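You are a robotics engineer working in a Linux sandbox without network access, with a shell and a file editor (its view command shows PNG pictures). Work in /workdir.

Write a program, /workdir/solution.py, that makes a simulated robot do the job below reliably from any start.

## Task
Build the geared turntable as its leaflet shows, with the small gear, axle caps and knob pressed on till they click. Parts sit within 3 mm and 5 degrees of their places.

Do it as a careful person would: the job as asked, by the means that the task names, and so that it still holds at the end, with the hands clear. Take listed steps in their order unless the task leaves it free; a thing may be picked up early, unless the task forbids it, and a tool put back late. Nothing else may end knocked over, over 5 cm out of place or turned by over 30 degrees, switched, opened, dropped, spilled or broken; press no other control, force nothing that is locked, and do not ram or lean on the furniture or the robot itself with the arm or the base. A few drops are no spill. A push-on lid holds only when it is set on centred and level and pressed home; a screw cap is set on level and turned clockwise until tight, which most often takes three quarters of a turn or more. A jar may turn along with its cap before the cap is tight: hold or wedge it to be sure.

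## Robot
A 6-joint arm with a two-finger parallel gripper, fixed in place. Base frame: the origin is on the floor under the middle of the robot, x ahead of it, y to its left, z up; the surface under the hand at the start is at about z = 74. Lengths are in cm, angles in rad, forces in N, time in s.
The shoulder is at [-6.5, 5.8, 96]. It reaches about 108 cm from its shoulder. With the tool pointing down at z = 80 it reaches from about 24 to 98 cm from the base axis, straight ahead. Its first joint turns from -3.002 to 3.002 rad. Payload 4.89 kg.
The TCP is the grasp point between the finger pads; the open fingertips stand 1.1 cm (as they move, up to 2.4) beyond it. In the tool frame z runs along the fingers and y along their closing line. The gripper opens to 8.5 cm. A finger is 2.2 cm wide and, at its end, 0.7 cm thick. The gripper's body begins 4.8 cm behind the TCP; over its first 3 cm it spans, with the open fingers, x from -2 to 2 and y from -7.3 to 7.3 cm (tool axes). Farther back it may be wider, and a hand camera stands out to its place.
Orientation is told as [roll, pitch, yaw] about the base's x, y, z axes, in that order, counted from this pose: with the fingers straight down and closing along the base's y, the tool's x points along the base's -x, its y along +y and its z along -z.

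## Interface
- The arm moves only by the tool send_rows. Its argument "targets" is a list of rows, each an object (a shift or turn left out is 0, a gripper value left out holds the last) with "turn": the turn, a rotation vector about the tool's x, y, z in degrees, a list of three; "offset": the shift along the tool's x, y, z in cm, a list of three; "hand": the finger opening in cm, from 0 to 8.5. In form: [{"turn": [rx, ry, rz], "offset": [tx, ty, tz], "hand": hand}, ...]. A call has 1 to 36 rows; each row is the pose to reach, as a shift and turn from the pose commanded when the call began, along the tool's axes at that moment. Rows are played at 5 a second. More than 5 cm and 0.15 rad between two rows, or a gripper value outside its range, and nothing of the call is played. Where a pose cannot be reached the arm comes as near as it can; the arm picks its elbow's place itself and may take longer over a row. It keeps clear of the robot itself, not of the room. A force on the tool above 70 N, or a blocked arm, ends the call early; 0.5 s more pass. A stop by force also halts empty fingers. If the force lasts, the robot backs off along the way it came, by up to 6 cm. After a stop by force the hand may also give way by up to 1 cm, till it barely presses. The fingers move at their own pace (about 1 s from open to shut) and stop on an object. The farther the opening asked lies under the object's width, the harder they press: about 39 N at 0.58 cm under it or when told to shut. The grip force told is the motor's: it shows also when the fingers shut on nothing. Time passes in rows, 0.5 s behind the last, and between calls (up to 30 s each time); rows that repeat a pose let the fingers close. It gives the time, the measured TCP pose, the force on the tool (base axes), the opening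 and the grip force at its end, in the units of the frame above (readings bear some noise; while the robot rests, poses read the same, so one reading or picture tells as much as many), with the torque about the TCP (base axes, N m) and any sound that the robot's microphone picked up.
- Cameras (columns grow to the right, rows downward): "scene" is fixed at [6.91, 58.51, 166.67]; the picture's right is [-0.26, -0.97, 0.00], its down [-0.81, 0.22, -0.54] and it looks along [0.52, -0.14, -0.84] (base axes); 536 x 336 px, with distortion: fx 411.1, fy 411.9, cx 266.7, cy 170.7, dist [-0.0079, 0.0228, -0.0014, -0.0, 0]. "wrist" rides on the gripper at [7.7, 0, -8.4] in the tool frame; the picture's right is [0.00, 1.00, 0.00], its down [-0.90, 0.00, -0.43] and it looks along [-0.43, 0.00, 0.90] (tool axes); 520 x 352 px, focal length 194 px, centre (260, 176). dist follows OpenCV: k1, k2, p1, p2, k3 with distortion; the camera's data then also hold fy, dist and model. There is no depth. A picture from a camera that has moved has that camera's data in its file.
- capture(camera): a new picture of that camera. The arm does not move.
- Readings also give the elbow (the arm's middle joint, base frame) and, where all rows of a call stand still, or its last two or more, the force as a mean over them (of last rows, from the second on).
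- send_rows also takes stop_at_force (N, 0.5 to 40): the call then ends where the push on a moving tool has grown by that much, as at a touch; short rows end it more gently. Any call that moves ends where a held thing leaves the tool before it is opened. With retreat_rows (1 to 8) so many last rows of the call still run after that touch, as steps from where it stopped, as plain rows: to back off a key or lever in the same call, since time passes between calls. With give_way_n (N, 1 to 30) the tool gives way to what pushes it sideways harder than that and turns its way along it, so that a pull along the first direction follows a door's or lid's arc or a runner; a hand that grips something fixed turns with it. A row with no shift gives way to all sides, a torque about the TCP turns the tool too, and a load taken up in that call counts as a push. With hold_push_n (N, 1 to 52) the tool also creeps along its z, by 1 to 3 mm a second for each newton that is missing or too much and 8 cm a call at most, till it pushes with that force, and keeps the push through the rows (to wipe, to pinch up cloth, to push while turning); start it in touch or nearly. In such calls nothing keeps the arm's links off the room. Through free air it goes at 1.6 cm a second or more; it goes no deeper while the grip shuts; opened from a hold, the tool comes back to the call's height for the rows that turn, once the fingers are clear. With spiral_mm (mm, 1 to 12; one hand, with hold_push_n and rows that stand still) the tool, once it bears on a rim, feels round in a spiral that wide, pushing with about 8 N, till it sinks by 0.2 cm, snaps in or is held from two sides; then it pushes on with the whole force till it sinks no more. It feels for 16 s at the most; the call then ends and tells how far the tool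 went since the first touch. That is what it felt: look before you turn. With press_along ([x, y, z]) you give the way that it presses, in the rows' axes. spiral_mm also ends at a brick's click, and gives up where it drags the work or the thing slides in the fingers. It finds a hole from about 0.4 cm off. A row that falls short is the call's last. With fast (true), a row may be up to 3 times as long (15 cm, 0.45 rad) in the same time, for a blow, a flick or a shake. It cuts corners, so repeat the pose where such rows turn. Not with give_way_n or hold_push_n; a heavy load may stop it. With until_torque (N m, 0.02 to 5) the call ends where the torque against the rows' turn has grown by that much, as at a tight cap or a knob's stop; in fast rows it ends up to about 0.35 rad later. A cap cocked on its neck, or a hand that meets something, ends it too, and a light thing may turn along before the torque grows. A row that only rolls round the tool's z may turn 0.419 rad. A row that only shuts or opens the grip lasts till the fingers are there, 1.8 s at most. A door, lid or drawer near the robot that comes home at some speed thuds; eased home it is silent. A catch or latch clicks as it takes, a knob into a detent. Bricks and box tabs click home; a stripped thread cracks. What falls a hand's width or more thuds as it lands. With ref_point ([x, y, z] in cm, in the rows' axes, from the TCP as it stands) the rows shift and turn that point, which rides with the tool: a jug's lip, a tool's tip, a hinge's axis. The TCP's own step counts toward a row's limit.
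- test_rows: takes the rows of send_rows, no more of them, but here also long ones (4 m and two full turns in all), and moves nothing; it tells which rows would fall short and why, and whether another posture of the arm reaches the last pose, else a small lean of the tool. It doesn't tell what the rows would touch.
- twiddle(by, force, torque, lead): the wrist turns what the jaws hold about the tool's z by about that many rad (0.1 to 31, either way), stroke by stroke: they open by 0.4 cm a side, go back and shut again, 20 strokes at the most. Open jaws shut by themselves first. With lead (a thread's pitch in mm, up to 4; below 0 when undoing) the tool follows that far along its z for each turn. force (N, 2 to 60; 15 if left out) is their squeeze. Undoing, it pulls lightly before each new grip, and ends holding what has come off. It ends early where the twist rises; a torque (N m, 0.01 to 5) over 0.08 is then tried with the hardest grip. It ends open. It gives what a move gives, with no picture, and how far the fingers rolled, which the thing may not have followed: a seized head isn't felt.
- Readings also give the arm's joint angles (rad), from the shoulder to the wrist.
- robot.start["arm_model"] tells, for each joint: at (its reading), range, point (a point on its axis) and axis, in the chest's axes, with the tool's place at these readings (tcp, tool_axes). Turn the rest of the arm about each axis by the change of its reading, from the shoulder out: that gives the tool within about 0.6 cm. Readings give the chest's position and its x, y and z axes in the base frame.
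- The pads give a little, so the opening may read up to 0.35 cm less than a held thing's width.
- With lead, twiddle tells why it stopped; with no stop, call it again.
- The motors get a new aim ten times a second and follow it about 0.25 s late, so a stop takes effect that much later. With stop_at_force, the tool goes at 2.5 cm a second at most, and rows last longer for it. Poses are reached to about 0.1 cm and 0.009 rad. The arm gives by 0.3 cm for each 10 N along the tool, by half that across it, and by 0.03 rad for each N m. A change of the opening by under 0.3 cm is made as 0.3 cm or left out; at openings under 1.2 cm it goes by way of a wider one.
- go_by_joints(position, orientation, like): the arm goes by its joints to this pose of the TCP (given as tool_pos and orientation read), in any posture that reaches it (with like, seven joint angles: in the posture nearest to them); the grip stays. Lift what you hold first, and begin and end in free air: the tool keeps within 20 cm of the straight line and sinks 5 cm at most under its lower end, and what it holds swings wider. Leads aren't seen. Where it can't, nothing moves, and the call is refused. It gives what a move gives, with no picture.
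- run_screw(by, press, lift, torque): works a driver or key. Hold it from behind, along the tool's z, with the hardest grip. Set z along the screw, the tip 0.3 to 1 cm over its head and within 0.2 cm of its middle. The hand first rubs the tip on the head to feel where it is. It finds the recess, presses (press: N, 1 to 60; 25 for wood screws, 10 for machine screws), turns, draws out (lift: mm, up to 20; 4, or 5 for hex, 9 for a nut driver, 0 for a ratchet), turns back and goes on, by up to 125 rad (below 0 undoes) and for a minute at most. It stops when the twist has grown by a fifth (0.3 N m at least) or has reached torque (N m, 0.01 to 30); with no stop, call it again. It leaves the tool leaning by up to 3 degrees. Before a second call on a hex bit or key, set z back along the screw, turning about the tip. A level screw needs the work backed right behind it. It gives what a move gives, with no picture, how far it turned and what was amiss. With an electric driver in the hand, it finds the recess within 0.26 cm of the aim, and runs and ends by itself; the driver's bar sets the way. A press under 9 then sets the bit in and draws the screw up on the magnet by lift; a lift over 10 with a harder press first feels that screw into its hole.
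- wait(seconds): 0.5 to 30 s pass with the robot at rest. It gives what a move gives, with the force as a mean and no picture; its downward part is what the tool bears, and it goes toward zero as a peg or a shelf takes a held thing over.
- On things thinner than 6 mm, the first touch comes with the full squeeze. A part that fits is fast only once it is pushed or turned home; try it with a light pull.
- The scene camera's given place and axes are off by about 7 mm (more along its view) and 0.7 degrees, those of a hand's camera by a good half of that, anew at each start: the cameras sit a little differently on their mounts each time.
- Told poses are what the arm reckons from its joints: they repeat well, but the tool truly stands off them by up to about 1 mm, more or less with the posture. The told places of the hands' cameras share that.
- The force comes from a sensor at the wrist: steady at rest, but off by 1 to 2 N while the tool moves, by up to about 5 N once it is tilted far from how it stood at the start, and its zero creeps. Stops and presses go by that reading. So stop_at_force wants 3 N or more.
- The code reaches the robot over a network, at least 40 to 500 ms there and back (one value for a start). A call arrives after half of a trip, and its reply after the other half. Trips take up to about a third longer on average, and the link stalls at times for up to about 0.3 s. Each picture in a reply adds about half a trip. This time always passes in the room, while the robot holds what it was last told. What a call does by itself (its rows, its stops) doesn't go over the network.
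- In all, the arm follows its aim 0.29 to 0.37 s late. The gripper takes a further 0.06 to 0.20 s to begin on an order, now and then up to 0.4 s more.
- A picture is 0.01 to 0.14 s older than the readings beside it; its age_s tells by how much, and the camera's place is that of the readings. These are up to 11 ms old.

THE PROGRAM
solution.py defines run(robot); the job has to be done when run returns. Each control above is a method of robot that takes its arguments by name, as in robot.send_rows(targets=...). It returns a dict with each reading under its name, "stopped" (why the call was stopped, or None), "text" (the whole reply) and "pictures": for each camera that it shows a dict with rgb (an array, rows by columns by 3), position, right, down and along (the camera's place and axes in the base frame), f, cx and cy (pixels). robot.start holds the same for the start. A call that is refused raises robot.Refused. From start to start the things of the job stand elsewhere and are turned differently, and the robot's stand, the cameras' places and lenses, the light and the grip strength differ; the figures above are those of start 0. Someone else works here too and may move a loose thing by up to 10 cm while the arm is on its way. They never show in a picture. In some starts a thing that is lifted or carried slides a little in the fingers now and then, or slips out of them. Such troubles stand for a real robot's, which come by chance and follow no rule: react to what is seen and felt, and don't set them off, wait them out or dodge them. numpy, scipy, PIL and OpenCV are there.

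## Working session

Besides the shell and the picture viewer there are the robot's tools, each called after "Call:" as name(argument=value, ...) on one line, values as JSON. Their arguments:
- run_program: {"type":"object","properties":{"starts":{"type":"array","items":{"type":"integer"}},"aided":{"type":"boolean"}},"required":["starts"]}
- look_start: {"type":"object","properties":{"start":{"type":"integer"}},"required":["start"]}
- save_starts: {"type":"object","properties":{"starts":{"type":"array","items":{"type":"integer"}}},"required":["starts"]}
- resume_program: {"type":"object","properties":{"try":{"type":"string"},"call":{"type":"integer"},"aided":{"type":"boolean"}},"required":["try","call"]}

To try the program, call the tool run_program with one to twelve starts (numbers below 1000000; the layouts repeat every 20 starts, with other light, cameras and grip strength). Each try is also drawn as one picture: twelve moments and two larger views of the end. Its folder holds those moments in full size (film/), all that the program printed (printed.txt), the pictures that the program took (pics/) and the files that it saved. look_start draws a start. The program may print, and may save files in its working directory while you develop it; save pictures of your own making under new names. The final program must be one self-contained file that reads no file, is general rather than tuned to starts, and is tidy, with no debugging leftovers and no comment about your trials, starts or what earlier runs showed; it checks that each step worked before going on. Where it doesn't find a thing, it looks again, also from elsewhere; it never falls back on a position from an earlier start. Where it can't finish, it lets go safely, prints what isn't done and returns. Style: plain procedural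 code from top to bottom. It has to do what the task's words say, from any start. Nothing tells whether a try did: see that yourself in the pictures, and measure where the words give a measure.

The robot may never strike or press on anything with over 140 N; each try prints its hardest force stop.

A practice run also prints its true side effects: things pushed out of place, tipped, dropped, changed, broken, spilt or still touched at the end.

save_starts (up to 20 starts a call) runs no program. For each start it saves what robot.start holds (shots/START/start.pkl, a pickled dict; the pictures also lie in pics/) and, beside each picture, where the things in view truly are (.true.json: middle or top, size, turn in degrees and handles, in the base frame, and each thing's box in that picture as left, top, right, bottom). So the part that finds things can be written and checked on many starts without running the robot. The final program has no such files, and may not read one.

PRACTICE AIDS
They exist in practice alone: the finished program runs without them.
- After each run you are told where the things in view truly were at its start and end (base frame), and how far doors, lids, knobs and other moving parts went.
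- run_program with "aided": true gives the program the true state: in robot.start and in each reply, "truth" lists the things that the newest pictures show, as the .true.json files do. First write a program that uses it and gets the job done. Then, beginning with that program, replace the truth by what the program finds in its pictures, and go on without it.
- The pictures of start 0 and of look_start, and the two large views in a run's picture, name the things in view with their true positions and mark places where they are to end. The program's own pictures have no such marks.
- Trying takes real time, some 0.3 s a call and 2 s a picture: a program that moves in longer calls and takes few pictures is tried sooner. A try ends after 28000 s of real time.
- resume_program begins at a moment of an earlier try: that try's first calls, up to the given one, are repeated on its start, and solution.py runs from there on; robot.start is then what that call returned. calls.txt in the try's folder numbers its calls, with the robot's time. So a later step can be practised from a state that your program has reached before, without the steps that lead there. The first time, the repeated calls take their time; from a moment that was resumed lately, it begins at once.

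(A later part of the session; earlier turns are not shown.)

View /workdir/tmp/a.png

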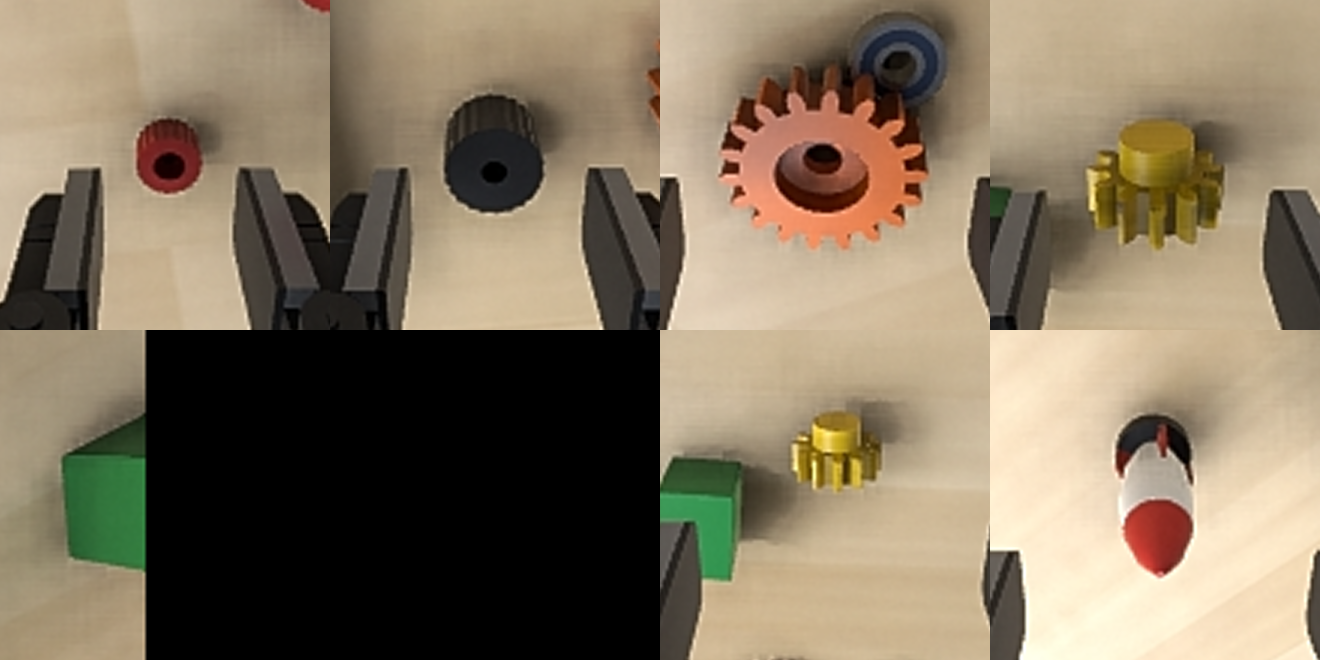

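View /workdir/runs/017_start8/film.png

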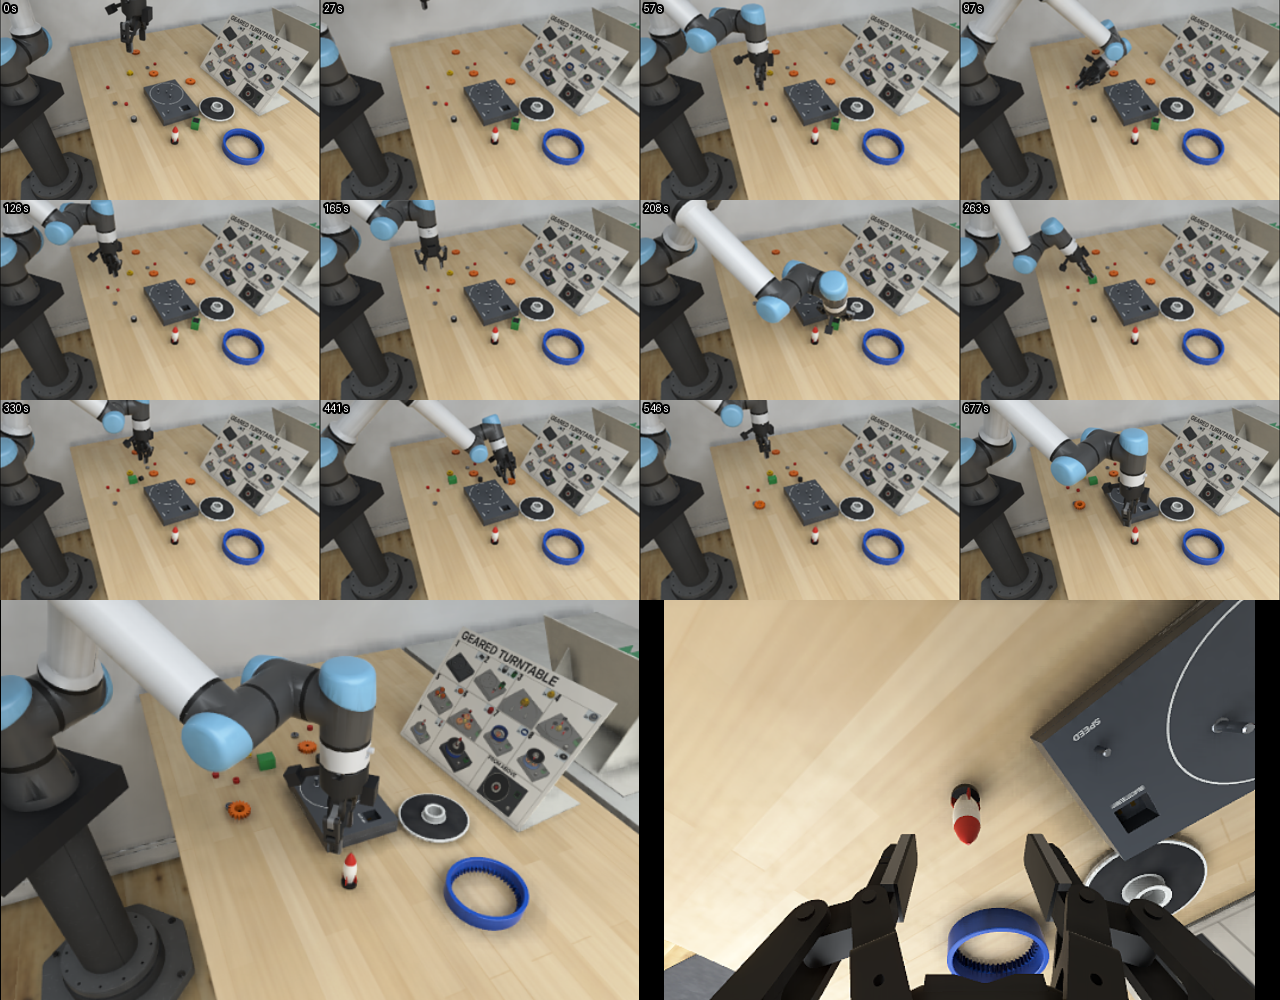

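```bash
cd /workdir; wc -l src/*.py; cat mk.sh
```

```text
   59 src/0_head.py
  475 src/1_vision.py
  133 src/2_motion.py
  633 src/3_steps.py
 1300 total
#!/bin/bash
# mk.sh [extra files]: build solution.py; "final" strips the lines marked #DBG
cd /workdir
if [ "$1" = final ]; then cat src/[0-9]_*.py | grep -v '#DBG' > solution.py
else cat src/[0-9]_*.py "$@" > solution.py; fi
python -m py_compile solution.py
```

```bash
cd /workdir; cat src/0_head.py; cat src/1_vision.py
```

```text
"""Build the geared turntable in the order of its leaflet.

Knob and battery, small gear, three bearings, three planet gears, three axle caps, ring gear,
platter, rocket. Lengths are in cm, angles in rad, forces in N.
"""
from types import SimpleNamespace

import cv2
import numpy as np
from scipy.spatial.transform import Rotation

# ---------------------------------------------------------------------------------------------
# The kit. Places on the base count from the middle of its printed circle, x toward the battery.
# ---------------------------------------------------------------------------------------------
TABLE = 74.0
DECK = TABLE + 3.6
BASE_CORNERS = np.array([[-8.0, -8.0], [15.0, -8.0], [15.0, 8.0], [-8.0, 8.0]])
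MIDDLE = np.array([0.0, 0.0])
BAY = np.array([11.8, 3.4])
KNOB_SHAFT = np.array([11.8, -4.6])
AXLE_ANGLES = np.radians([0, 120, 240])
AXLES = 3.75 * np.stack([np.cos(AXLE_ANGLES), np.sin(AXLE_ANGLES)], 1)
SUN_TEETH, PLANET_TEETH, RING_TEETH = 12, 18, 48

# Outer radius and height of each kind of part.
SIZE = {'knob': (1.2, 1.8), 'battery': (2.1, 4.0), 'sun': (1.7, 2.1), 'bearing': (1.1, 0.7),
        'planet': (2.45, 1.1), 'cap': (0.8, 1.0), 'ring': (7.2, 3.0), 'platter': (7.5, 2.6),
        'rocket': (1.5, 8.5)}

# ---------------------------------------------------------------------------------------------
# The hand.
# ---------------------------------------------------------------------------------------------
OPEN = 8.5
CAMERA = np.array([7.7, 0.0, -8.4])
TOOL_DOWN = np.diag([-1.0, 1.0, -1.0])


def tip_length(opening):
    """How far the fingertips stand beyond the TCP."""
    return float(np.interp(opening, [0, 2, 3, 4, 5, 6, 7, 8.5],
                           [2.43, 2.43, 2.38, 2.28, 2.11, 1.92, 1.65, 1.1]))


def wrap(angle, period=2 * np.pi):
    return (angle + period / 2) % period - period / 2


def heading(angle):
    return np.array([np.cos(angle), np.sin(angle)])


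def turned(points, yaw):
    """Points (2-D or 3-D) turned about the vertical."""
    out = np.array(points, float)
    c, s = np.cos(yaw), np.sin(yaw)
    out[..., :2] = out[..., :2] @ np.array([[c, s], [-s, c]])
    return out


# ---------------------------------------------------------------------------------------------
# Cameras.
# ---------------------------------------------------------------------------------------------
def make_view(picture, mount=np.zeros(6), opening=None):
    """A picture as a pinhole view; a wrist picture comes with the opening of the fingers."""
    u, _, v = np.linalg.svd(np.stack([picture['right'], picture['down'], picture['along']], 1))
    focal = np.array([picture['f'], picture.get('fy', picture['f'])])
    centre = np.array([picture['cx'], picture['cy']]) - 0.5
    rgb = np.asarray(picture['rgb'], np.float32)
    if picture.get('dist') is not None:
        lens = np.array([[focal[0], 0, centre[0]], [0, focal[1], centre[1]], [0, 0, 1]])
        rgb = cv2.undistort(rgb, lens, np.array(picture['dist'], float))
    view = SimpleNamespace(rgb=rgb, focal=focal, centre=centre, told_axes=u @ v,
                           told_origin=np.array(picture['position'], float),
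                           free=np.ones(rgb.shape[:2], np.uint8))
    mount_camera(view, mount)
    if opening is not None:
        mask_hand(view, mount, opening)
    return view


def mount_camera(view, mount):
    """Correct the told camera pose by a shift and a turn in the camera's own axes."""
    view.origin = view.told_origin + view.told_axes @ mount[:3]
    view.axes = view.told_axes @ Rotation.from_rotvec(mount[3:6]).as_matrix()


def mask_hand(view, mount, opening):
    """Mark the pixels that the gripper covers."""
    in_tool = SimpleNamespace(focal=view.focal, centre=view.centre, told_origin=CAMERA,
                              told_axes=np.array([[0, -0.903, -0.43], [1, 0, 0], [0, -0.43, 0.903]]))
    mount_camera(in_tool, mount)
    gap, tip = opening / 2, tip_length(opening)
    sections = [[(1.15, gap, gap + 0.9, tip + 0.1), (1.15, gap, gap + 1.6, tip - 1.9),
                 (1.15, gap, gap + 1.6, tip - 4.0)],
                [(1.9, gap + 0.3, gap + 3.2, tip - 4.0), (2.0, 0.6, 7.3, -7.5)],
                [(2.2, 0.0, 4.0, -5.4), (3.8, 0.0, 4.0, -8.0)]]
    for side in (-1, 1):
        for solid in sections:
            corners = [(x, side * y, z) for half, near, far, z in solid
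                       for x in (-half, half) for y in (near, far)]
            paint(view.free, project(in_tool, np.array(corners)), 0)


def paint(image, pixels, value):
    """Fill the convex hull of some pixels."""
    hull = cv2.convexHull(np.round(np.clip(pixels, -5000, 5000)).astype(np.int32))
    cv2.fillConvexPoly(image, hull, value)


def project(view, points):
    local = (points - view.origin) @ view.axes
    return local[..., :2] / np.maximum(local[..., 2:], 0.5) * view.focal + view.centre


def sample(image, pixels, how=cv2.INTER_LINEAR):
    """Values of an image at an array of pixels; zero outside it."""
    flat = pixels.reshape(-1, pixels.shape[-2], 2).astype(np.float32)
    values = cv2.remap(image, flat, None, how)
    return values.reshape(pixels.shape[:-1] + image.shape[2:])


def in_sight(view, points):
    inner = cv2.erode(view.free, np.ones((3, 3), np.uint8), borderValue=0)
    return sample(inner, project(view, np.atleast_2d(points)), cv2.INTER_NEAREST) > 0


# ---------------------------------------------------------------------------------------------
# Shapes: edge points with their outward normals. The tone of an edge tells whether its inner
# side is the lighter or the darker one, or that any change of colour will do.
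# ---------------------------------------------------------------------------------------------
LIGHT, DARK, ANY = 1, -1, 0
FAINT_FIT, FAIR_FIT, GOOD_FIT = 0.3, 0.42, 0.55


def outline(points, normals, z, tone, side):
    """Edge points; side 1 keeps those that face the camera, -1 those that face away."""
    return np.column_stack([points, np.full(len(points), z), normals,
                            np.tile([tone, side], (len(points), 1))])


def circle(radius, z, count=36, tone=ANY, side=0):
    normals = heading(np.arange(count) * 2 * np.pi / count).T
    return outline(radius * normals, normals, z, tone, side)


def polygon(corners, z, spacing, side=0):
    pieces = []
    for a, b in zip(corners, np.roll(corners, -1, 0)):
        length = np.linalg.norm(b - a)
        steps = np.arange(spacing, length - spacing / 2, spacing)[:, None] / length
        normal = np.array([b[1] - a[1], a[0] - b[0]]) / length
        pieces.append(outline(a + steps * (b - a), np.tile(normal, (len(steps), 1)), z, ANY, side))
    return np.vstack(pieces)


def square(width):
    return np.array([[-1, -1], [1, -1], [1, 1], [-1, 1]]) * width / 2


def toothed(teeth, root, tip, z, side=0):
    """The edge of a spur gear that has a tooth on its x axis."""
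    gap = heading(np.pi / teeth)
    points, normals = [(tip - 0.02, 0), root * gap], [(1, 0), gap]
    for depth, half, slope in ((0.12, 0.125, 0.45), (0.24, 0.17, 0.25), (0.36, 0.19, 0.05)):
        for sign in (-1, 1):
            points.append((tip - depth, sign * half))
            normals.append((np.sin(slope), sign * np.cos(slope)))
    angles = np.arange(teeth) * 2 * np.pi / teeth
    return np.vstack([outline(turned(points, a), turned(normals, a), z, ANY, side) for a in angles])


def shape(outlines, period=None, solids=()):
    """period: the turn after which it looks the same.

    solids: (teeth, root radius, tip radius, top) of the bodies that may hide its edges.
    """
    return SimpleNamespace(edges=np.vstack(outlines), period=period, solids=solids,
                           sizes=[len(o) for o in outlines],  #DBG
                           )


BASE_RIM = [polygon(BASE_CORNERS * 0.997, 0, 0.5, side=-1),
            polygon(BASE_CORNERS, TABLE - DECK, 1.0, side=1)]
SHAPES = {
    'base': shape(BASE_RIM + [circle(7.43, 0, 90, LIGHT), circle(7.22, 0, 90, DARK)], 2 * np.pi),
    'covered base': shape(BASE_RIM, 2 * np.pi),
    'knob': shape([circle(1.16, 1.8, 36, DARK, -1), circle(1.0, 1.82, 36, LIGHT),
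                   circle(1.16, 0.0, 36, DARK, 1)]),
    'battery': shape([polygon(square(2.98), 4.0, 0.3, side=-1), polygon(square(2.4), 4.0, 0.2),
                      polygon(square(2.96), 0.05, 0.3, side=1)], np.pi / 2),
    'sun': shape([toothed(SUN_TEETH, 1.17, 1.7, 1.2), toothed(SUN_TEETH, 1.17, 1.7, 0.0, side=1),
                  circle(0.9, 2.1, 48)], 2 * np.pi / SUN_TEETH,
                 [(SUN_TEETH, 1.17, 1.7, 1.2), (1, 0.95, 0.95, 2.1)]),
    'bearing': shape([circle(0.88, 0.7, 36, DARK), circle(0.59, 0.7, 28, LIGHT), circle(0.4, 0.7, 16)]),
    'planet': shape([toothed(PLANET_TEETH, 1.93, 2.45, 1.1), toothed(PLANET_TEETH, 1.93, 2.45, 0.0, side=1),
                     circle(0.47, 1.1, 24)], 2 * np.pi / PLANET_TEETH,
                    [(PLANET_TEETH, 1.93, 2.45, 1.1)]),
    'cap': shape([circle(0.77, 0.99, 48, side=-1), circle(0.77, 0.0, 48, side=1)]),
    'ring': shape([circle(7.17, 2.92, 120, side=-1), circle(7.19, 0.0, 120, side=1),
                   circle(6.45, 3.0, 120)]),
    'platter': shape([circle(7.06, 1.15, 120, DARK), circle(2.6, 1.15, 48, LIGHT)],
                     solids=[(1, 2.3, 2.3, 2.6)]),
    'rocket': shape([circle(1.47, 0.0, 48, side=1), circle(1.08, 6.15, 48, side=1)]),
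}


def posed_edges(view, model, pose):
    """The edges of a shape at pose (x, y, z, yaw) that the view shows, with normals in pixels."""
    local = model.edges[:, :3]
    points = turned(local, pose[3]) + pose[:3]
    to_camera = turned(view.origin - points, -pose[3])
    facing = np.sum(model.edges[:, 3:5] * to_camera[:, :2], 1)
    keep = (model.edges[:, 6] * facing >= 0) & in_sight(view, points)
    for teeth, root, tip, top in model.solids:
        rise = (top - local[:, 2]) / to_camera[:, 2]
        for share in (0.25, 0.5, 0.75, 1.0):
            x, y = (local[:, :2] + (share * rise)[:, None] * to_camera[:, :2]).T
            aside = tip * np.abs(wrap(np.arctan2(y, x), 2 * np.pi / teeth))
            keep &= (rise < 1e-3) | (np.hypot(x, y) > np.interp(aside, [0.08, 0.25], [tip, root]) - 0.03)
    tangents = turned(model.edges[:, [4, 3, 2]] * [-1, 1, 0], pose[3])
    along = project(view, points + 0.01 * tangents) - project(view, points)
    along /= np.linalg.norm(along, axis=1, keepdims=True) + 1e-9
    return SimpleNamespace(local=local[keep], points=points[keep], tone=model.edges[keep, 5],
                           along=along[keep], across=along[keep, ::-1] * [-1, 1],
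                           index=np.nonzero(keep)[0],  #DBG
                           )


def contrast(view, pixels, step, tone, how=cv2.INTER_LINEAR):
    """How much the colour changes over a step to both sides of some pixels."""
    change = sample(view.rgb, pixels - step, how) - sample(view.rgb, pixels + step, how)
    return np.where(tone == ANY, np.sqrt(np.mean(change ** 2, -1)), tone * change.mean(-1))


def trace_edges(view, model, pose):
    """Find each edge of a posed shape in the picture, within two pixels."""
    edges = posed_edges(view, model, pose)
    edges.found, edges.clear = project(view, edges.points), np.zeros(len(edges.points), bool)
    edges.glare = np.zeros(len(edges.points))
    if len(edges.points):
        steps = np.arange(-2, 2.01, 0.125)
        pixels = edges.found + steps[:, None, None] * edges.across
        profile = contrast(view, pixels, 0.7 * edges.across, edges.tone, cv2.INTER_CUBIC)
        peak = profile.argmax(0)
        edges.found = edges.found + steps[peak, None] * edges.across
        edges.clear = (peak > 0) & (peak < len(steps) - 1) & (profile.max(0) > 4)
        inner, outer = (sample(view.rgb, edges.found + way * edges.across) for way in (-1, 1))
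        edges.glare = np.tanh((inner - outer).mean(1) / 20)
    return edges


def misfit(view, edges, pose, bloom):
    """Pixels between the posed edges and where they were found; light spreads by bloom pixels."""
    pixels = project(view, turned(edges.local, pose[3]) + pose[:3])
    return np.sum((pixels - edges.found) * edges.across, 1) + bloom * edges.glare


def solve(residuals, spreads):
    """Robust least squares for small corrections, each expected to lie within its spread."""
    x, spreads = np.zeros(len(spreads)), np.array(spreads, float)
    for scale in (10.0, 1.5, 0.7, 0.4, 0.3, 0.3):
        gaps = residuals(x * spreads)
        slopes = np.stack([residuals((x + d) * spreads) - gaps for d in 1e-4 * np.eye(len(x))], 1) / 1e-4
        weighted = slopes.T / (1 + (gaps / scale) ** 2)
        x -= np.linalg.solve(weighted @ slopes + 0.3 * np.eye(len(x)), weighted @ gaps + 0.3 * x)
    return x * spreads


def fit_shape(view, name, guess, reach=0.5, swing=np.pi, free_z=False):
    """Fit a shape near the pose guess; gives the pose and the share of its edges that agree."""
    model, guess = SHAPES[name], np.array(guess, float)
    pixel = np.linalg.norm(guess[:3] - view.origin) / view.focal[0]
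    step = max(0.8 * pixel, reach / 20)
    ticks = step * np.arange(-np.ceil(reach / step), np.ceil(reach / step) + 1)
    shifts = np.array([(x, y, 0) for x in ticks for y in ticks])
    turns = [0.0]
    if model.period:
        span = min(swing, model.period / 2)
        radius = np.linalg.norm(model.edges[:, :2], axis=1).max()
        turns = np.linspace(-span, span, 2 * int(span * radius / step / 1.5) + 1)
    best, pose = -np.inf, guess
    for turn in turns:
        edges = posed_edges(view, model, guess + [0, 0, 0, turn])
        if len(edges.points) < 0.15 * len(model.edges):
            continue
        pixels = project(view, edges.points + shifts[:, None])
        half = max(0.8, 0.6 * step / pixel)
        across = contrast(view, pixels, half * edges.across, edges.tone)
        along = contrast(view, pixels, half * edges.along, ANY)
        scores = ((across - along) / (np.abs(across) + along + 15)).mean(1)
        if scores.max() > best:
            best, pose = scores.max(), guess + np.append(shifts[scores.argmax()], turn)
    spreads = [1.0, 1.0, 1.0 * free_z, 0.5 * (model.period is not None), 0.3]
    for _ in range(3):
        edges = trace_edges(view, model, pose)
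        if edges.clear.sum() < 0.1 * len(model.edges):
            return pose, 0.0
        x = solve(lambda x: misfit(view, edges, pose + x[:4], x[4])[edges.clear], spreads)
        pose = pose + x[:4]
    return pose, float(np.mean(edges.clear & (np.abs(misfit(view, edges, pose, x[4])) < 0.55)))


def ring_phase(view, pose):
    """The direction of one of the ring's teeth."""
    angles = np.arange(RING_TEETH * 12) * 2 * np.pi / (RING_TEETH * 12)
    radii = np.array([5.95, 6.05, 6.15])
    flat = pose[:2] + radii[:, None, None] * heading(angles).T
    points = np.dstack([flat, np.full(flat.shape[:2], pose[2] + 1.15)])
    blue = (sample(view.rgb, project(view, points), cv2.INTER_CUBIC) @ [-0.5, 0.0, 0.7]).mean(0)
    waves = ((blue - np.convolve(np.tile(blue, 3), np.ones(12) / 12, 'same')[len(blue):-len(blue)])
             * np.exp(1j * RING_TEETH * angles)).reshape(RING_TEETH, 12).sum(1)
    shown = in_sight(view, points[1]).reshape(RING_TEETH, 12).all(1)
    shown &= np.roll(shown, 1) & np.roll(shown, -1)
    total = np.sum((waves / (np.abs(waves) + 10))[shown])
    return float(np.angle(total) / RING_TEETH)


def calibrate_mount(sightings):
    """The wrist camera's mounting error and the base's pose, from (view, edges, pose) of the base.

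    Also gives the misfit in pixels of the view that agrees least.
    """
    start = np.array([*sightings[-1][2][:2], DECK, sightings[-1][2][3]])

    def gaps(x):
        for view, edges, _ in sightings:
            mount_camera(view, x[:6])
            yield misfit(view, edges, start + x[6:10], x[10])[edges.clear]

    x = solve(lambda x: np.concatenate(list(gaps(x))), [0.2] * 3 + [0.004] * 3 + [5, 5, 0, 1, 0.3])
    return x[:6], start + x[6:10], max(np.median(np.abs(g)) for g in gaps(x))


# ---------------------------------------------------------------------------------------------
# Finding things anywhere in a picture, by their colours against the wood.
# ---------------------------------------------------------------------------------------------
CELL = 0.25
# For kinds that look alike: (colour, inner radius, outer radius, height, share that has the colour).
PATTERNS = {
    ('ring',): [('blue', 6.4, 7.2, 2.4, 0.6), ('not blue', 0, 4.5, 1.0, 0.85), ('wood', 8.5, 10, 1.5, 0.4)],
    ('platter',): [('dark', 4.0, 6.7, 1.1, 0.7), ('pale', 1.6, 2.3, 2.2, 0.6), ('wood', 8, 9.5, 0.8, 0.5)],
    ('rocket',): [('red', 0, 0.7, 7.1, 0.8), ('plain', 0, 0.8, 4.6, 0.7), ('dark', 0, 1.4, 0.4, 0.35),
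                  ('wood', 2.6, 3.6, 0.5, 0.45)],
    ('battery',): [('green', 0, 1.9, 2.6, 0.4), ('not wood', 0, 1.5, 2.2, 0.9), ('wood', 3.4, 4.4, 2.0, 0.45)],
    ('planet',): [('red', 0.7, 2.0, 0.9, 0.85), ('wood', 3.0, 4.0, 0.6, 0.55)],
    ('sun',): [('yellow', 0, 1.5, 1.0, 0.6), ('wood', 2.4, 3.4, 1.0, 0.55)],
    ('cap',): [('red', 0, 0.7, 0.5, 0.8), ('wood', 1.5, 2.3, 0.5, 0.75)],
    ('knob', 'bearing'): [('grey', 0, 1.0, 0.7, 0.7), ('wood', 2.0, 2.8, 0.7, 0.7)],
}


def colour_maps(view):
    """Sort the pixels by their colour relative to the wood around them."""
    logs = np.log(view.rgb.clip(0, 255) + 6)
    tone = np.dstack([logs[..., 0] - logs[..., 1], logs[..., 1] - logs[..., 2], logs[..., 1]])
    a, b, light = tone.transpose(2, 0, 1)
    wood = (a > 0.0) & (a < 0.32) & (b > 0.13) & (b < 0.6) & (light > 4.3) & (view.free > 0)
    usual = np.median(tone[wood], 0) if wood.sum() > 500 else np.array([0.11, 0.22, 5.1])
    local = usual
    for _ in range(3):
        a, b, light = (tone - local).transpose(2, 0, 1)
        wood = (np.abs(a) < 0.09) & (b > -0.09) & (b < 0.2) & (light > -0.75) & (view.free > 0)
        weight = cv2.blur(wood.astype(np.float32), (41, 41))[..., None]
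        local = (cv2.blur(tone * wood[..., None], (41, 41)) + 0.02 * usual) / (weight + 0.02)
    a, b, light = (tone - usual).transpose(2, 0, 1)
    maps = {'red': a > 0.24, 'yellow': (b > 0.3) & (np.abs(a) < 0.24) & (light > -1.2),
            'green': (a < -0.3) & (b > -0.1), 'blue': (b < -0.48) & (a < -0.1)}
    plain = ~(maps['red'] | maps['yellow'] | maps['green'] | maps['blue'])
    maps.update({'crimson': maps['red'] & (b < -0.1), 'orange': maps['red'] & (b > -0.1)})
    maps.update({'wood': wood, 'not wood': ~wood, 'not blue': ~maps['blue'], 'plain': plain,
                 'grey': plain & ~wood, 'dark': (light < -0.45) & ~wood & ~maps['blue'],
                 'pale': plain & (light > -0.4)})
    return {name: (mask & (view.free > 0)).astype(np.float32) for name, mask in maps.items()}


def table_grid(view, cell):
    """Points of the table plane within the arm's range, around where the camera looks."""
    height = view.origin[2] - TABLE
    middle = view.origin[:2] + view.axes[:2, 2] * height / max(-view.axes[2, 2], 0.3)
    low = np.maximum(middle - 1.8 * height, [-40, -112])
    high = np.minimum(middle + 1.8 * height, [112, 112])
    x, y = np.meshgrid(np.arange(low[0], high[0], cell), np.arange(low[1], high[1], cell))
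    return np.dstack([x, y, np.full(x.shape, TABLE)])


def body_points(kind, pose, margin=0.0):
    """Points on a cylinder around a part."""
    radius, height = SIZE[kind]
    rim = pose[:2] + (radius + margin) * heading(np.linspace(0, 2 * np.pi, 24)).T
    return np.vstack([np.column_stack([rim, np.full(24, pose[2] + z)]) for z in (0, height)])


def base_points(base, margin=0.0):
    corners = BASE_CORNERS + margin * np.sign(BASE_CORNERS)
    corners = turned(corners, base[3]) + base[:2]
    return np.vstack([np.column_stack([corners, np.full(4, z)]) for z in (TABLE, DECK)])


def find_base(view, name='base'):
    """Search the whole picture for the base; gives its pose and the quality of the fit."""
    cell = 0.5
    grid = table_grid(view, cell) + [0, 0, 2.5]
    pixels = project(view, grid)
    maps = colour_maps(view)
    solid = sample(maps['not wood'] - maps['wood'], pixels)
    ticks = np.arange(-17, 17.1, cell)
    around = np.dstack(np.meshgrid(ticks, ticks))
    angles = np.arange(0, np.pi, np.pi / 24)
    scores = []
    for angle in angles:
        outside = (np.abs(turned(around, -angle)) - [11.5, 8]).max(2)
        inner, border = outside < 0, (outside > 1) & (outside < 3)
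        scores.append(cv2.filter2D(solid, -1, inner / inner.sum() - border / border.sum()))
    score, which = np.max(scores, 0), np.argmax(scores, 0)
    best = (None, 0.0)
    for _ in range(3):
        peak = np.unravel_index(score.argmax(), score.shape)
        if score[peak] < 0.8 or best[1] > 0.7:
            break
        for yaw in angles[which[peak]] + np.array([0, np.pi]):
            pose = np.array([*(grid[peak][:2] - 3.5 * heading(yaw)), DECK, yaw])
            pose, _ = fit_shape(view, name, pose, reach=2.5, swing=0.15)
            best = max(best, fit_shape(view, name, pose, swing=0.02), key=lambda fit: fit[1])
        score[np.linalg.norm(grid - grid[peak], axis=2) < 6] = 0
    return best


def pattern_score(view, grid, maps, unexplained, pattern):
    """How well the table around each grid point shows a pattern; zero where it doesn't."""
    least, total = np.inf, 0.0
    for colour, inner, outer, z, share in pattern:
        ticks = CELL * np.arange(-int(outer / CELL), int(outer / CELL) + 1)
        radius = np.hypot(*np.meshgrid(ticks, ticks))
        kernel = ((radius >= inner) & (radius <= outer)).astype(np.float32)
        kernel /= kernel.sum()
        pixels = project(view, grid + [0, 0, z])
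        shown = cv2.filter2D(sample(unexplained, pixels), -1, kernel)
        has = cv2.filter2D(sample(maps[colour] * unexplained, pixels), -1, kernel)
        has /= np.maximum(shown, 0.6 if colour == 'wood' or outer > 3 else 0.85)
        least, total = np.minimum(least, has / share), total + has
    return np.where(least > 0.85, total, 0)


def find_parts(view):
    """The loose parts that stand on the table in this view."""
    maps = colour_maps(view)
    unexplained = cv2.erode(view.free, np.ones((5, 5), np.uint8)).astype(np.float32)
    grid = table_grid(view, CELL)
    to_camera = view.origin - grid
    usable = np.linalg.norm(to_camera[..., :2], axis=2) < 1.5 * to_camera[..., 2]
    found = []
    for kinds, pattern in PATTERNS.items():
        score = pattern_score(view, grid, maps, unexplained, pattern) * usable
        for _ in range(10):
            peak = np.unravel_index(score.argmax(), score.shape)
            if score[peak] <= 0:
                break
            near = np.linalg.norm(grid - grid[peak], axis=2) < 1.5 * SIZE[kinds[0]][0]
            guess = [*grid[near & (score > 0.97 * score[peak])].mean(0), 0.0]
            score[near] = 0
            fits = {kind: fit_shape(view, kind, guess, reach=1.2) for kind in kinds}
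            kind = max(fits, key=lambda k: fits[k][1])
            pose, quality = fits[kind]
            log_candidate(kind, pose, quality)  #DBG
            if quality > (GOOD_FIT if kind in ('cap', 'rocket', 'platter') else FAINT_FIT):
                found.append(SimpleNamespace(kind=kind, pose=pose, quality=quality))
                paint(unexplained, project(view, body_points(kind, pose, 0.2)), 0)
    return found


# ---------------------------------------------------------------------------------------------
# Strays: parts that have fallen and may lie anyhow.
# ---------------------------------------------------------------------------------------------
# The colour of a part, and its convex profile as (radius, height) pairs.
BODIES = {'knob': ('not wood', [(1.18, 0), (1.18, 1.8)]),
          'battery': ('green', [(2.12, 0), (2.12, 4.0)]),
          'sun': ('yellow', [(1.62, 0), (1.62, 1.2), (0.9, 2.1)]),
          'bearing': ('not wood', [(1.1, 0), (1.1, 0.7)]),
          'planet': ('orange', [(2.38, 0), (2.38, 1.1)]),
          'cap': ('crimson', [(0.78, 0), (0.78, 1.0)]),
          'ring': ('blue', [(7.2, 0), (7.2, 3.0)]),
          'platter': ('not wood', [(6.4, 0), (7.5, 0.6), (7.5, 1.1), (2.2, 2.6)]),
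          'rocket': ('not wood', [(1.5, 0), (1.5, 0.9), (1.25, 5.5), (1.0, 6.8), (0.6, 7.9), (0.1, 8.5)])}
DIRECTIONS = heading(np.arange(32) * np.pi / 16)


def hull_points(kind):
    """The corners of a part's convex hull, about its middle."""
    count = 4 if kind == 'battery' else 32
    rim = heading((np.arange(count) + 0.5) * 2 * np.pi / count).T
    return np.vstack([np.column_stack([radius * rim, np.full(count, z - SIZE[kind][1] / 2)])
                      for radius, z in BODIES[kind][1]])


def find_blobs(view, kind):
    """Patches of a part's colour that have about its size, each with its outline and middle."""
    mask = cv2.morphologyEx(colour_maps(view)[BODIES[kind][0]].astype(np.uint8), cv2.MORPH_CLOSE, np.ones((3, 3)))
    size, blobs = 2 * np.linalg.norm(hull_points(kind), axis=1).max(), []
    for contour in cv2.findContours(mask, cv2.RETR_EXTERNAL, cv2.CHAIN_APPROX_NONE)[0]:
        middle, radius = cv2.minEnclosingCircle(contour)
        ray = view.axes @ np.append((middle - view.centre) / view.focal, 1.0)
        depth = (TABLE + 1.5 - view.origin[2]) / min(ray[2], -1e-3)
        if 0.5 < 2 * radius * depth / view.focal[0] / size < 1.7 and depth < 1.8 * (view.origin[2] - TABLE):
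            blobs.append(SimpleNamespace(pixels=contour[:, 0].astype(float), place=view.origin + depth * ray))
    return blobs


def fit_stray(kind, sightings):
    """Fit a part's hull to its outlines in several views, given as (view, blob).

    Gives its middle, its rotation and the misfit in pixels.
    """
    hull, outlines = hull_points(kind), []
    for view, blob in sightings:
        reach = blob.pixels @ DIRECTIONS
        beyond = blob.pixels[reach.argmax(0)] + 2 * DIRECTIONS.T
        outlines.append((view, reach.max(0), sample(view.free, beyond[None], cv2.INTER_NEAREST)[0] > 0))

    def gaps(middle, rotation, bloom):
        points = middle + rotation.apply(hull)
        return np.concatenate([((project(view, points) @ DIRECTIONS).max(0) + bloom - reach)[shown]
                               for view, reach, shown in outlines])

    fits = []
    for tilt in np.radians([10, 50, 90, 130, 170]):
        for yaw in np.arange(6) * np.pi / 3:
            middle = np.mean([blob.place for _, blob in sightings], 0)
            rotation = Rotation.from_euler('yz', [tilt, yaw])
            for _ in range(2):
                x = solve(lambda x: gaps(middle + x[:3], Rotation.from_rotvec(x[3:6]) * rotation, x[6]),
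                          [2.0] * 3 + [0.3] * 3 + [0.3])
                middle, rotation = middle + x[:3], Rotation.from_rotvec(x[3:6]) * rotation
            fits.append((middle, rotation, np.minimum(np.abs(gaps(middle, rotation, x[6])), 3).mean()))
    return min(fits, key=lambda fit: fit[2])
```

```bash
cd /workdir; cat src/2_motion.py
```

```text
# ---------------------------------------------------------------------------------------------
# Moving the arm. The tool's orientation is a yaw about the vertical and an outward lean.
# ---------------------------------------------------------------------------------------------
SWIVEL = np.array([6.0, 0.0])
CRUISE = TABLE + 9.7
arm = SimpleNamespace(robot=None, reply=None, pos=None, rot=None, yaw=0.0, lean=0.0, opening=OPEN,
                      mount=np.zeros(6), held=None, clicked=False)


class Setback(Exception):
    """A step did not work out."""


def note(reply):
    """Take over the readings of a reply."""
    arm.reply = reply
    arm.pos = np.array(reply['tool_pos'], float)
    arm.rot = Rotation.from_euler('xyz', reply['orientation']).as_matrix() @ TOOL_DOWN
    by_joints = reply['joint angles'][0] - reply['joint angles'][-1]
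    arm.yaw = by_joints + wrap(reply['orientation'][2] - by_joints)
    arm.lean = -reply['orientation'][1]
    arm.opening = reply['grip_width']
    heard = str(reply.get('heard'))
    arm.clicked = (arm.clicked or 'snap' in heard) and 'pop' not in heard
    log_reply(reply)  #DBG
    return reply


def tool_axes(yaw, lean=0.0):
    return Rotation.from_euler('yz', [-lean, yaw]).as_matrix() @ TOOL_DOWN


def azimuth(xy):
    return float(np.arctan2(xy[1] - SWIVEL[1], xy[0] - SWIVEL[0]))


def within_reach(pos, yaw, lean):
    """Whether the elbow stays well bent at this pose."""
    wrist = pos - 24.2 * tool_axes(yaw, lean)[:, 2]
    out = np.sqrt(max(np.sum((wrist[:2] - SWIVEL) ** 2) - 13.3 ** 2, 0.0)) - 10.0 * np.cos(lean)
    return 15.0 < out and np.hypot(out, wrist[2] - 96.0) < 79.3


def row(shift=(0, 0, 0), rot=None):
    """A row for a shift in base axes and for new tool axes."""
    turn = Rotation.from_matrix(arm.rot.T @ (arm.rot if rot is None else rot))
    return {'offset': (arm.rot.T @ shift).tolist(), 'turn': np.degrees(turn.as_rotvec()).tolist()}


def send(rows, **options):
    reply = note(arm.robot.send_rows(targets=rows, **options))
    if arm.held and arm.opening < arm.held.width - 0.4:
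        arm.held = None
        raise Setback('it slipped out of the fingers')
    return reply


def move(pos, yaw=None, lean=None, hand=None, stride=3.0, **options):
    """Go straight to a pose, easing in and out; the last row lets the arm settle."""
    yaw = arm.yaw if yaw is None else yaw
    lean = arm.lean if lean is None else lean
    if abs(yaw - arm.yaw) > 2.6:
        move((arm.pos + pos) / 2, (arm.yaw + yaw) / 2, (arm.lean + lean) / 2, hand, stride, **options)
    shift = np.array(pos, float) - arm.pos
    count = max(np.linalg.norm(shift) / stride, np.hypot(yaw - arm.yaw, lean - arm.lean) / 0.09)
    count = int(np.clip(np.ceil(count), 1, 35))
    steps = np.minimum(np.arange(1, count + 2) / count, 1.0)
    rows = [row(s * shift, tool_axes(arm.yaw + s * (yaw - arm.yaw), arm.lean + s * (lean - arm.lean)))
            for s in steps ** 2 * (3 - 2 * steps)]
    if hand is not None:
        rows[0]['hand'] = float(hand)
    return send(rows, **options)


def shift_by(shift, stride=3.0, **options):
    """Shift the tool without turning it."""
    count = int(np.clip(np.ceil(np.linalg.norm(shift) / stride), 1, 36))
    return send([row(np.array(shift, float) * (i + 1) / count) for i in range(count)], **options)


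def set_hand(opening):
    return send([{'hand': float(np.clip(opening, 0, OPEN))}])


def lowest_drop():
    """How far the fingertips, or what they hold, hang below the TCP."""
    return max(2.5, arm.held.sag - (arm.rot @ arm.held.offset)[2] if arm.held else 0.0)


def rise():
    """Go straight up until everything on the table is cleared."""
    if arm.pos[2] < CRUISE + lowest_drop() - 0.3:
        move([*arm.pos[:2], CRUISE + lowest_drop()], stride=2.0)


def travel(pos, yaw, lean=0.0, hand=None):
    """Go to a pose at cruising height or above."""
    rise()
    return move(pos, yaw, lean, hand)


def look():
    """A wrist view, with the hand and what it holds masked out."""
    reply = arm.robot.capture(camera='wrist')
    DBG.truth = reply.get('truth', [])  #DBG
    picture = reply['pictures']['wrist']
    picture['position'] = arm.pos + arm.rot @ CAMERA
    log_picture(picture)  #DBG
    return make_view(picture, arm.mount, arm.opening)


def hand_points(opening):
    """Points on the outside of the hand and wrist, in the tool frame."""
    gap, tip = opening / 2, tip_length(opening)
    across = np.linspace(-1, 1, 5)
    outer = [(1.1, gap, tip), (1.1, gap + 0.75, tip), (1.1, gap + 1.2, tip - 1.0),
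             (1.1, gap + 1.6, tip - 1.9), (1.4, gap + 1.9, tip - 3.4), (1.9, gap + 3.0, tip - 4.3),
             (2.0, 7.3, -5.5), (2.2, 3.5, -4.8), (2.2, 0.0, -4.8)]
    points = [(half * x, side * y, z) for half, y, z in outer for x in across for side in (-1, 1)]
    points += [(x, 2.4 * y, z) for x, z in ((4.0, -7.5), (6.0, -7.3), (9.8, -7.0)) for y in across]
    points += [(radius * x, radius * y, z) for radius, z in ((3.8, -9.0), (4.5, -14.0), (6.0, -19.0), (6.0, -28.0))
               for x, y in heading(np.arange(8) * np.pi / 4).T]
    return np.array(points)


def clearance(pos, yaw, lean, opening, obstacles):
    """The hand's least distance from upright cylinders (x, y, radius, top), 2 cm at most."""
    points = pos + hand_points(opening) @ tool_axes(yaw, lean).T
    obstacles = obstacles[obstacles[:, 3] > points[:, 2].min()]
    aside = np.linalg.norm(points[:, None, :2] - obstacles[:, :2], axis=2) - obstacles[:, 2]
    return float(np.maximum(aside, points[:, 2:] - obstacles[:, 3]).min(initial=2.0))
```

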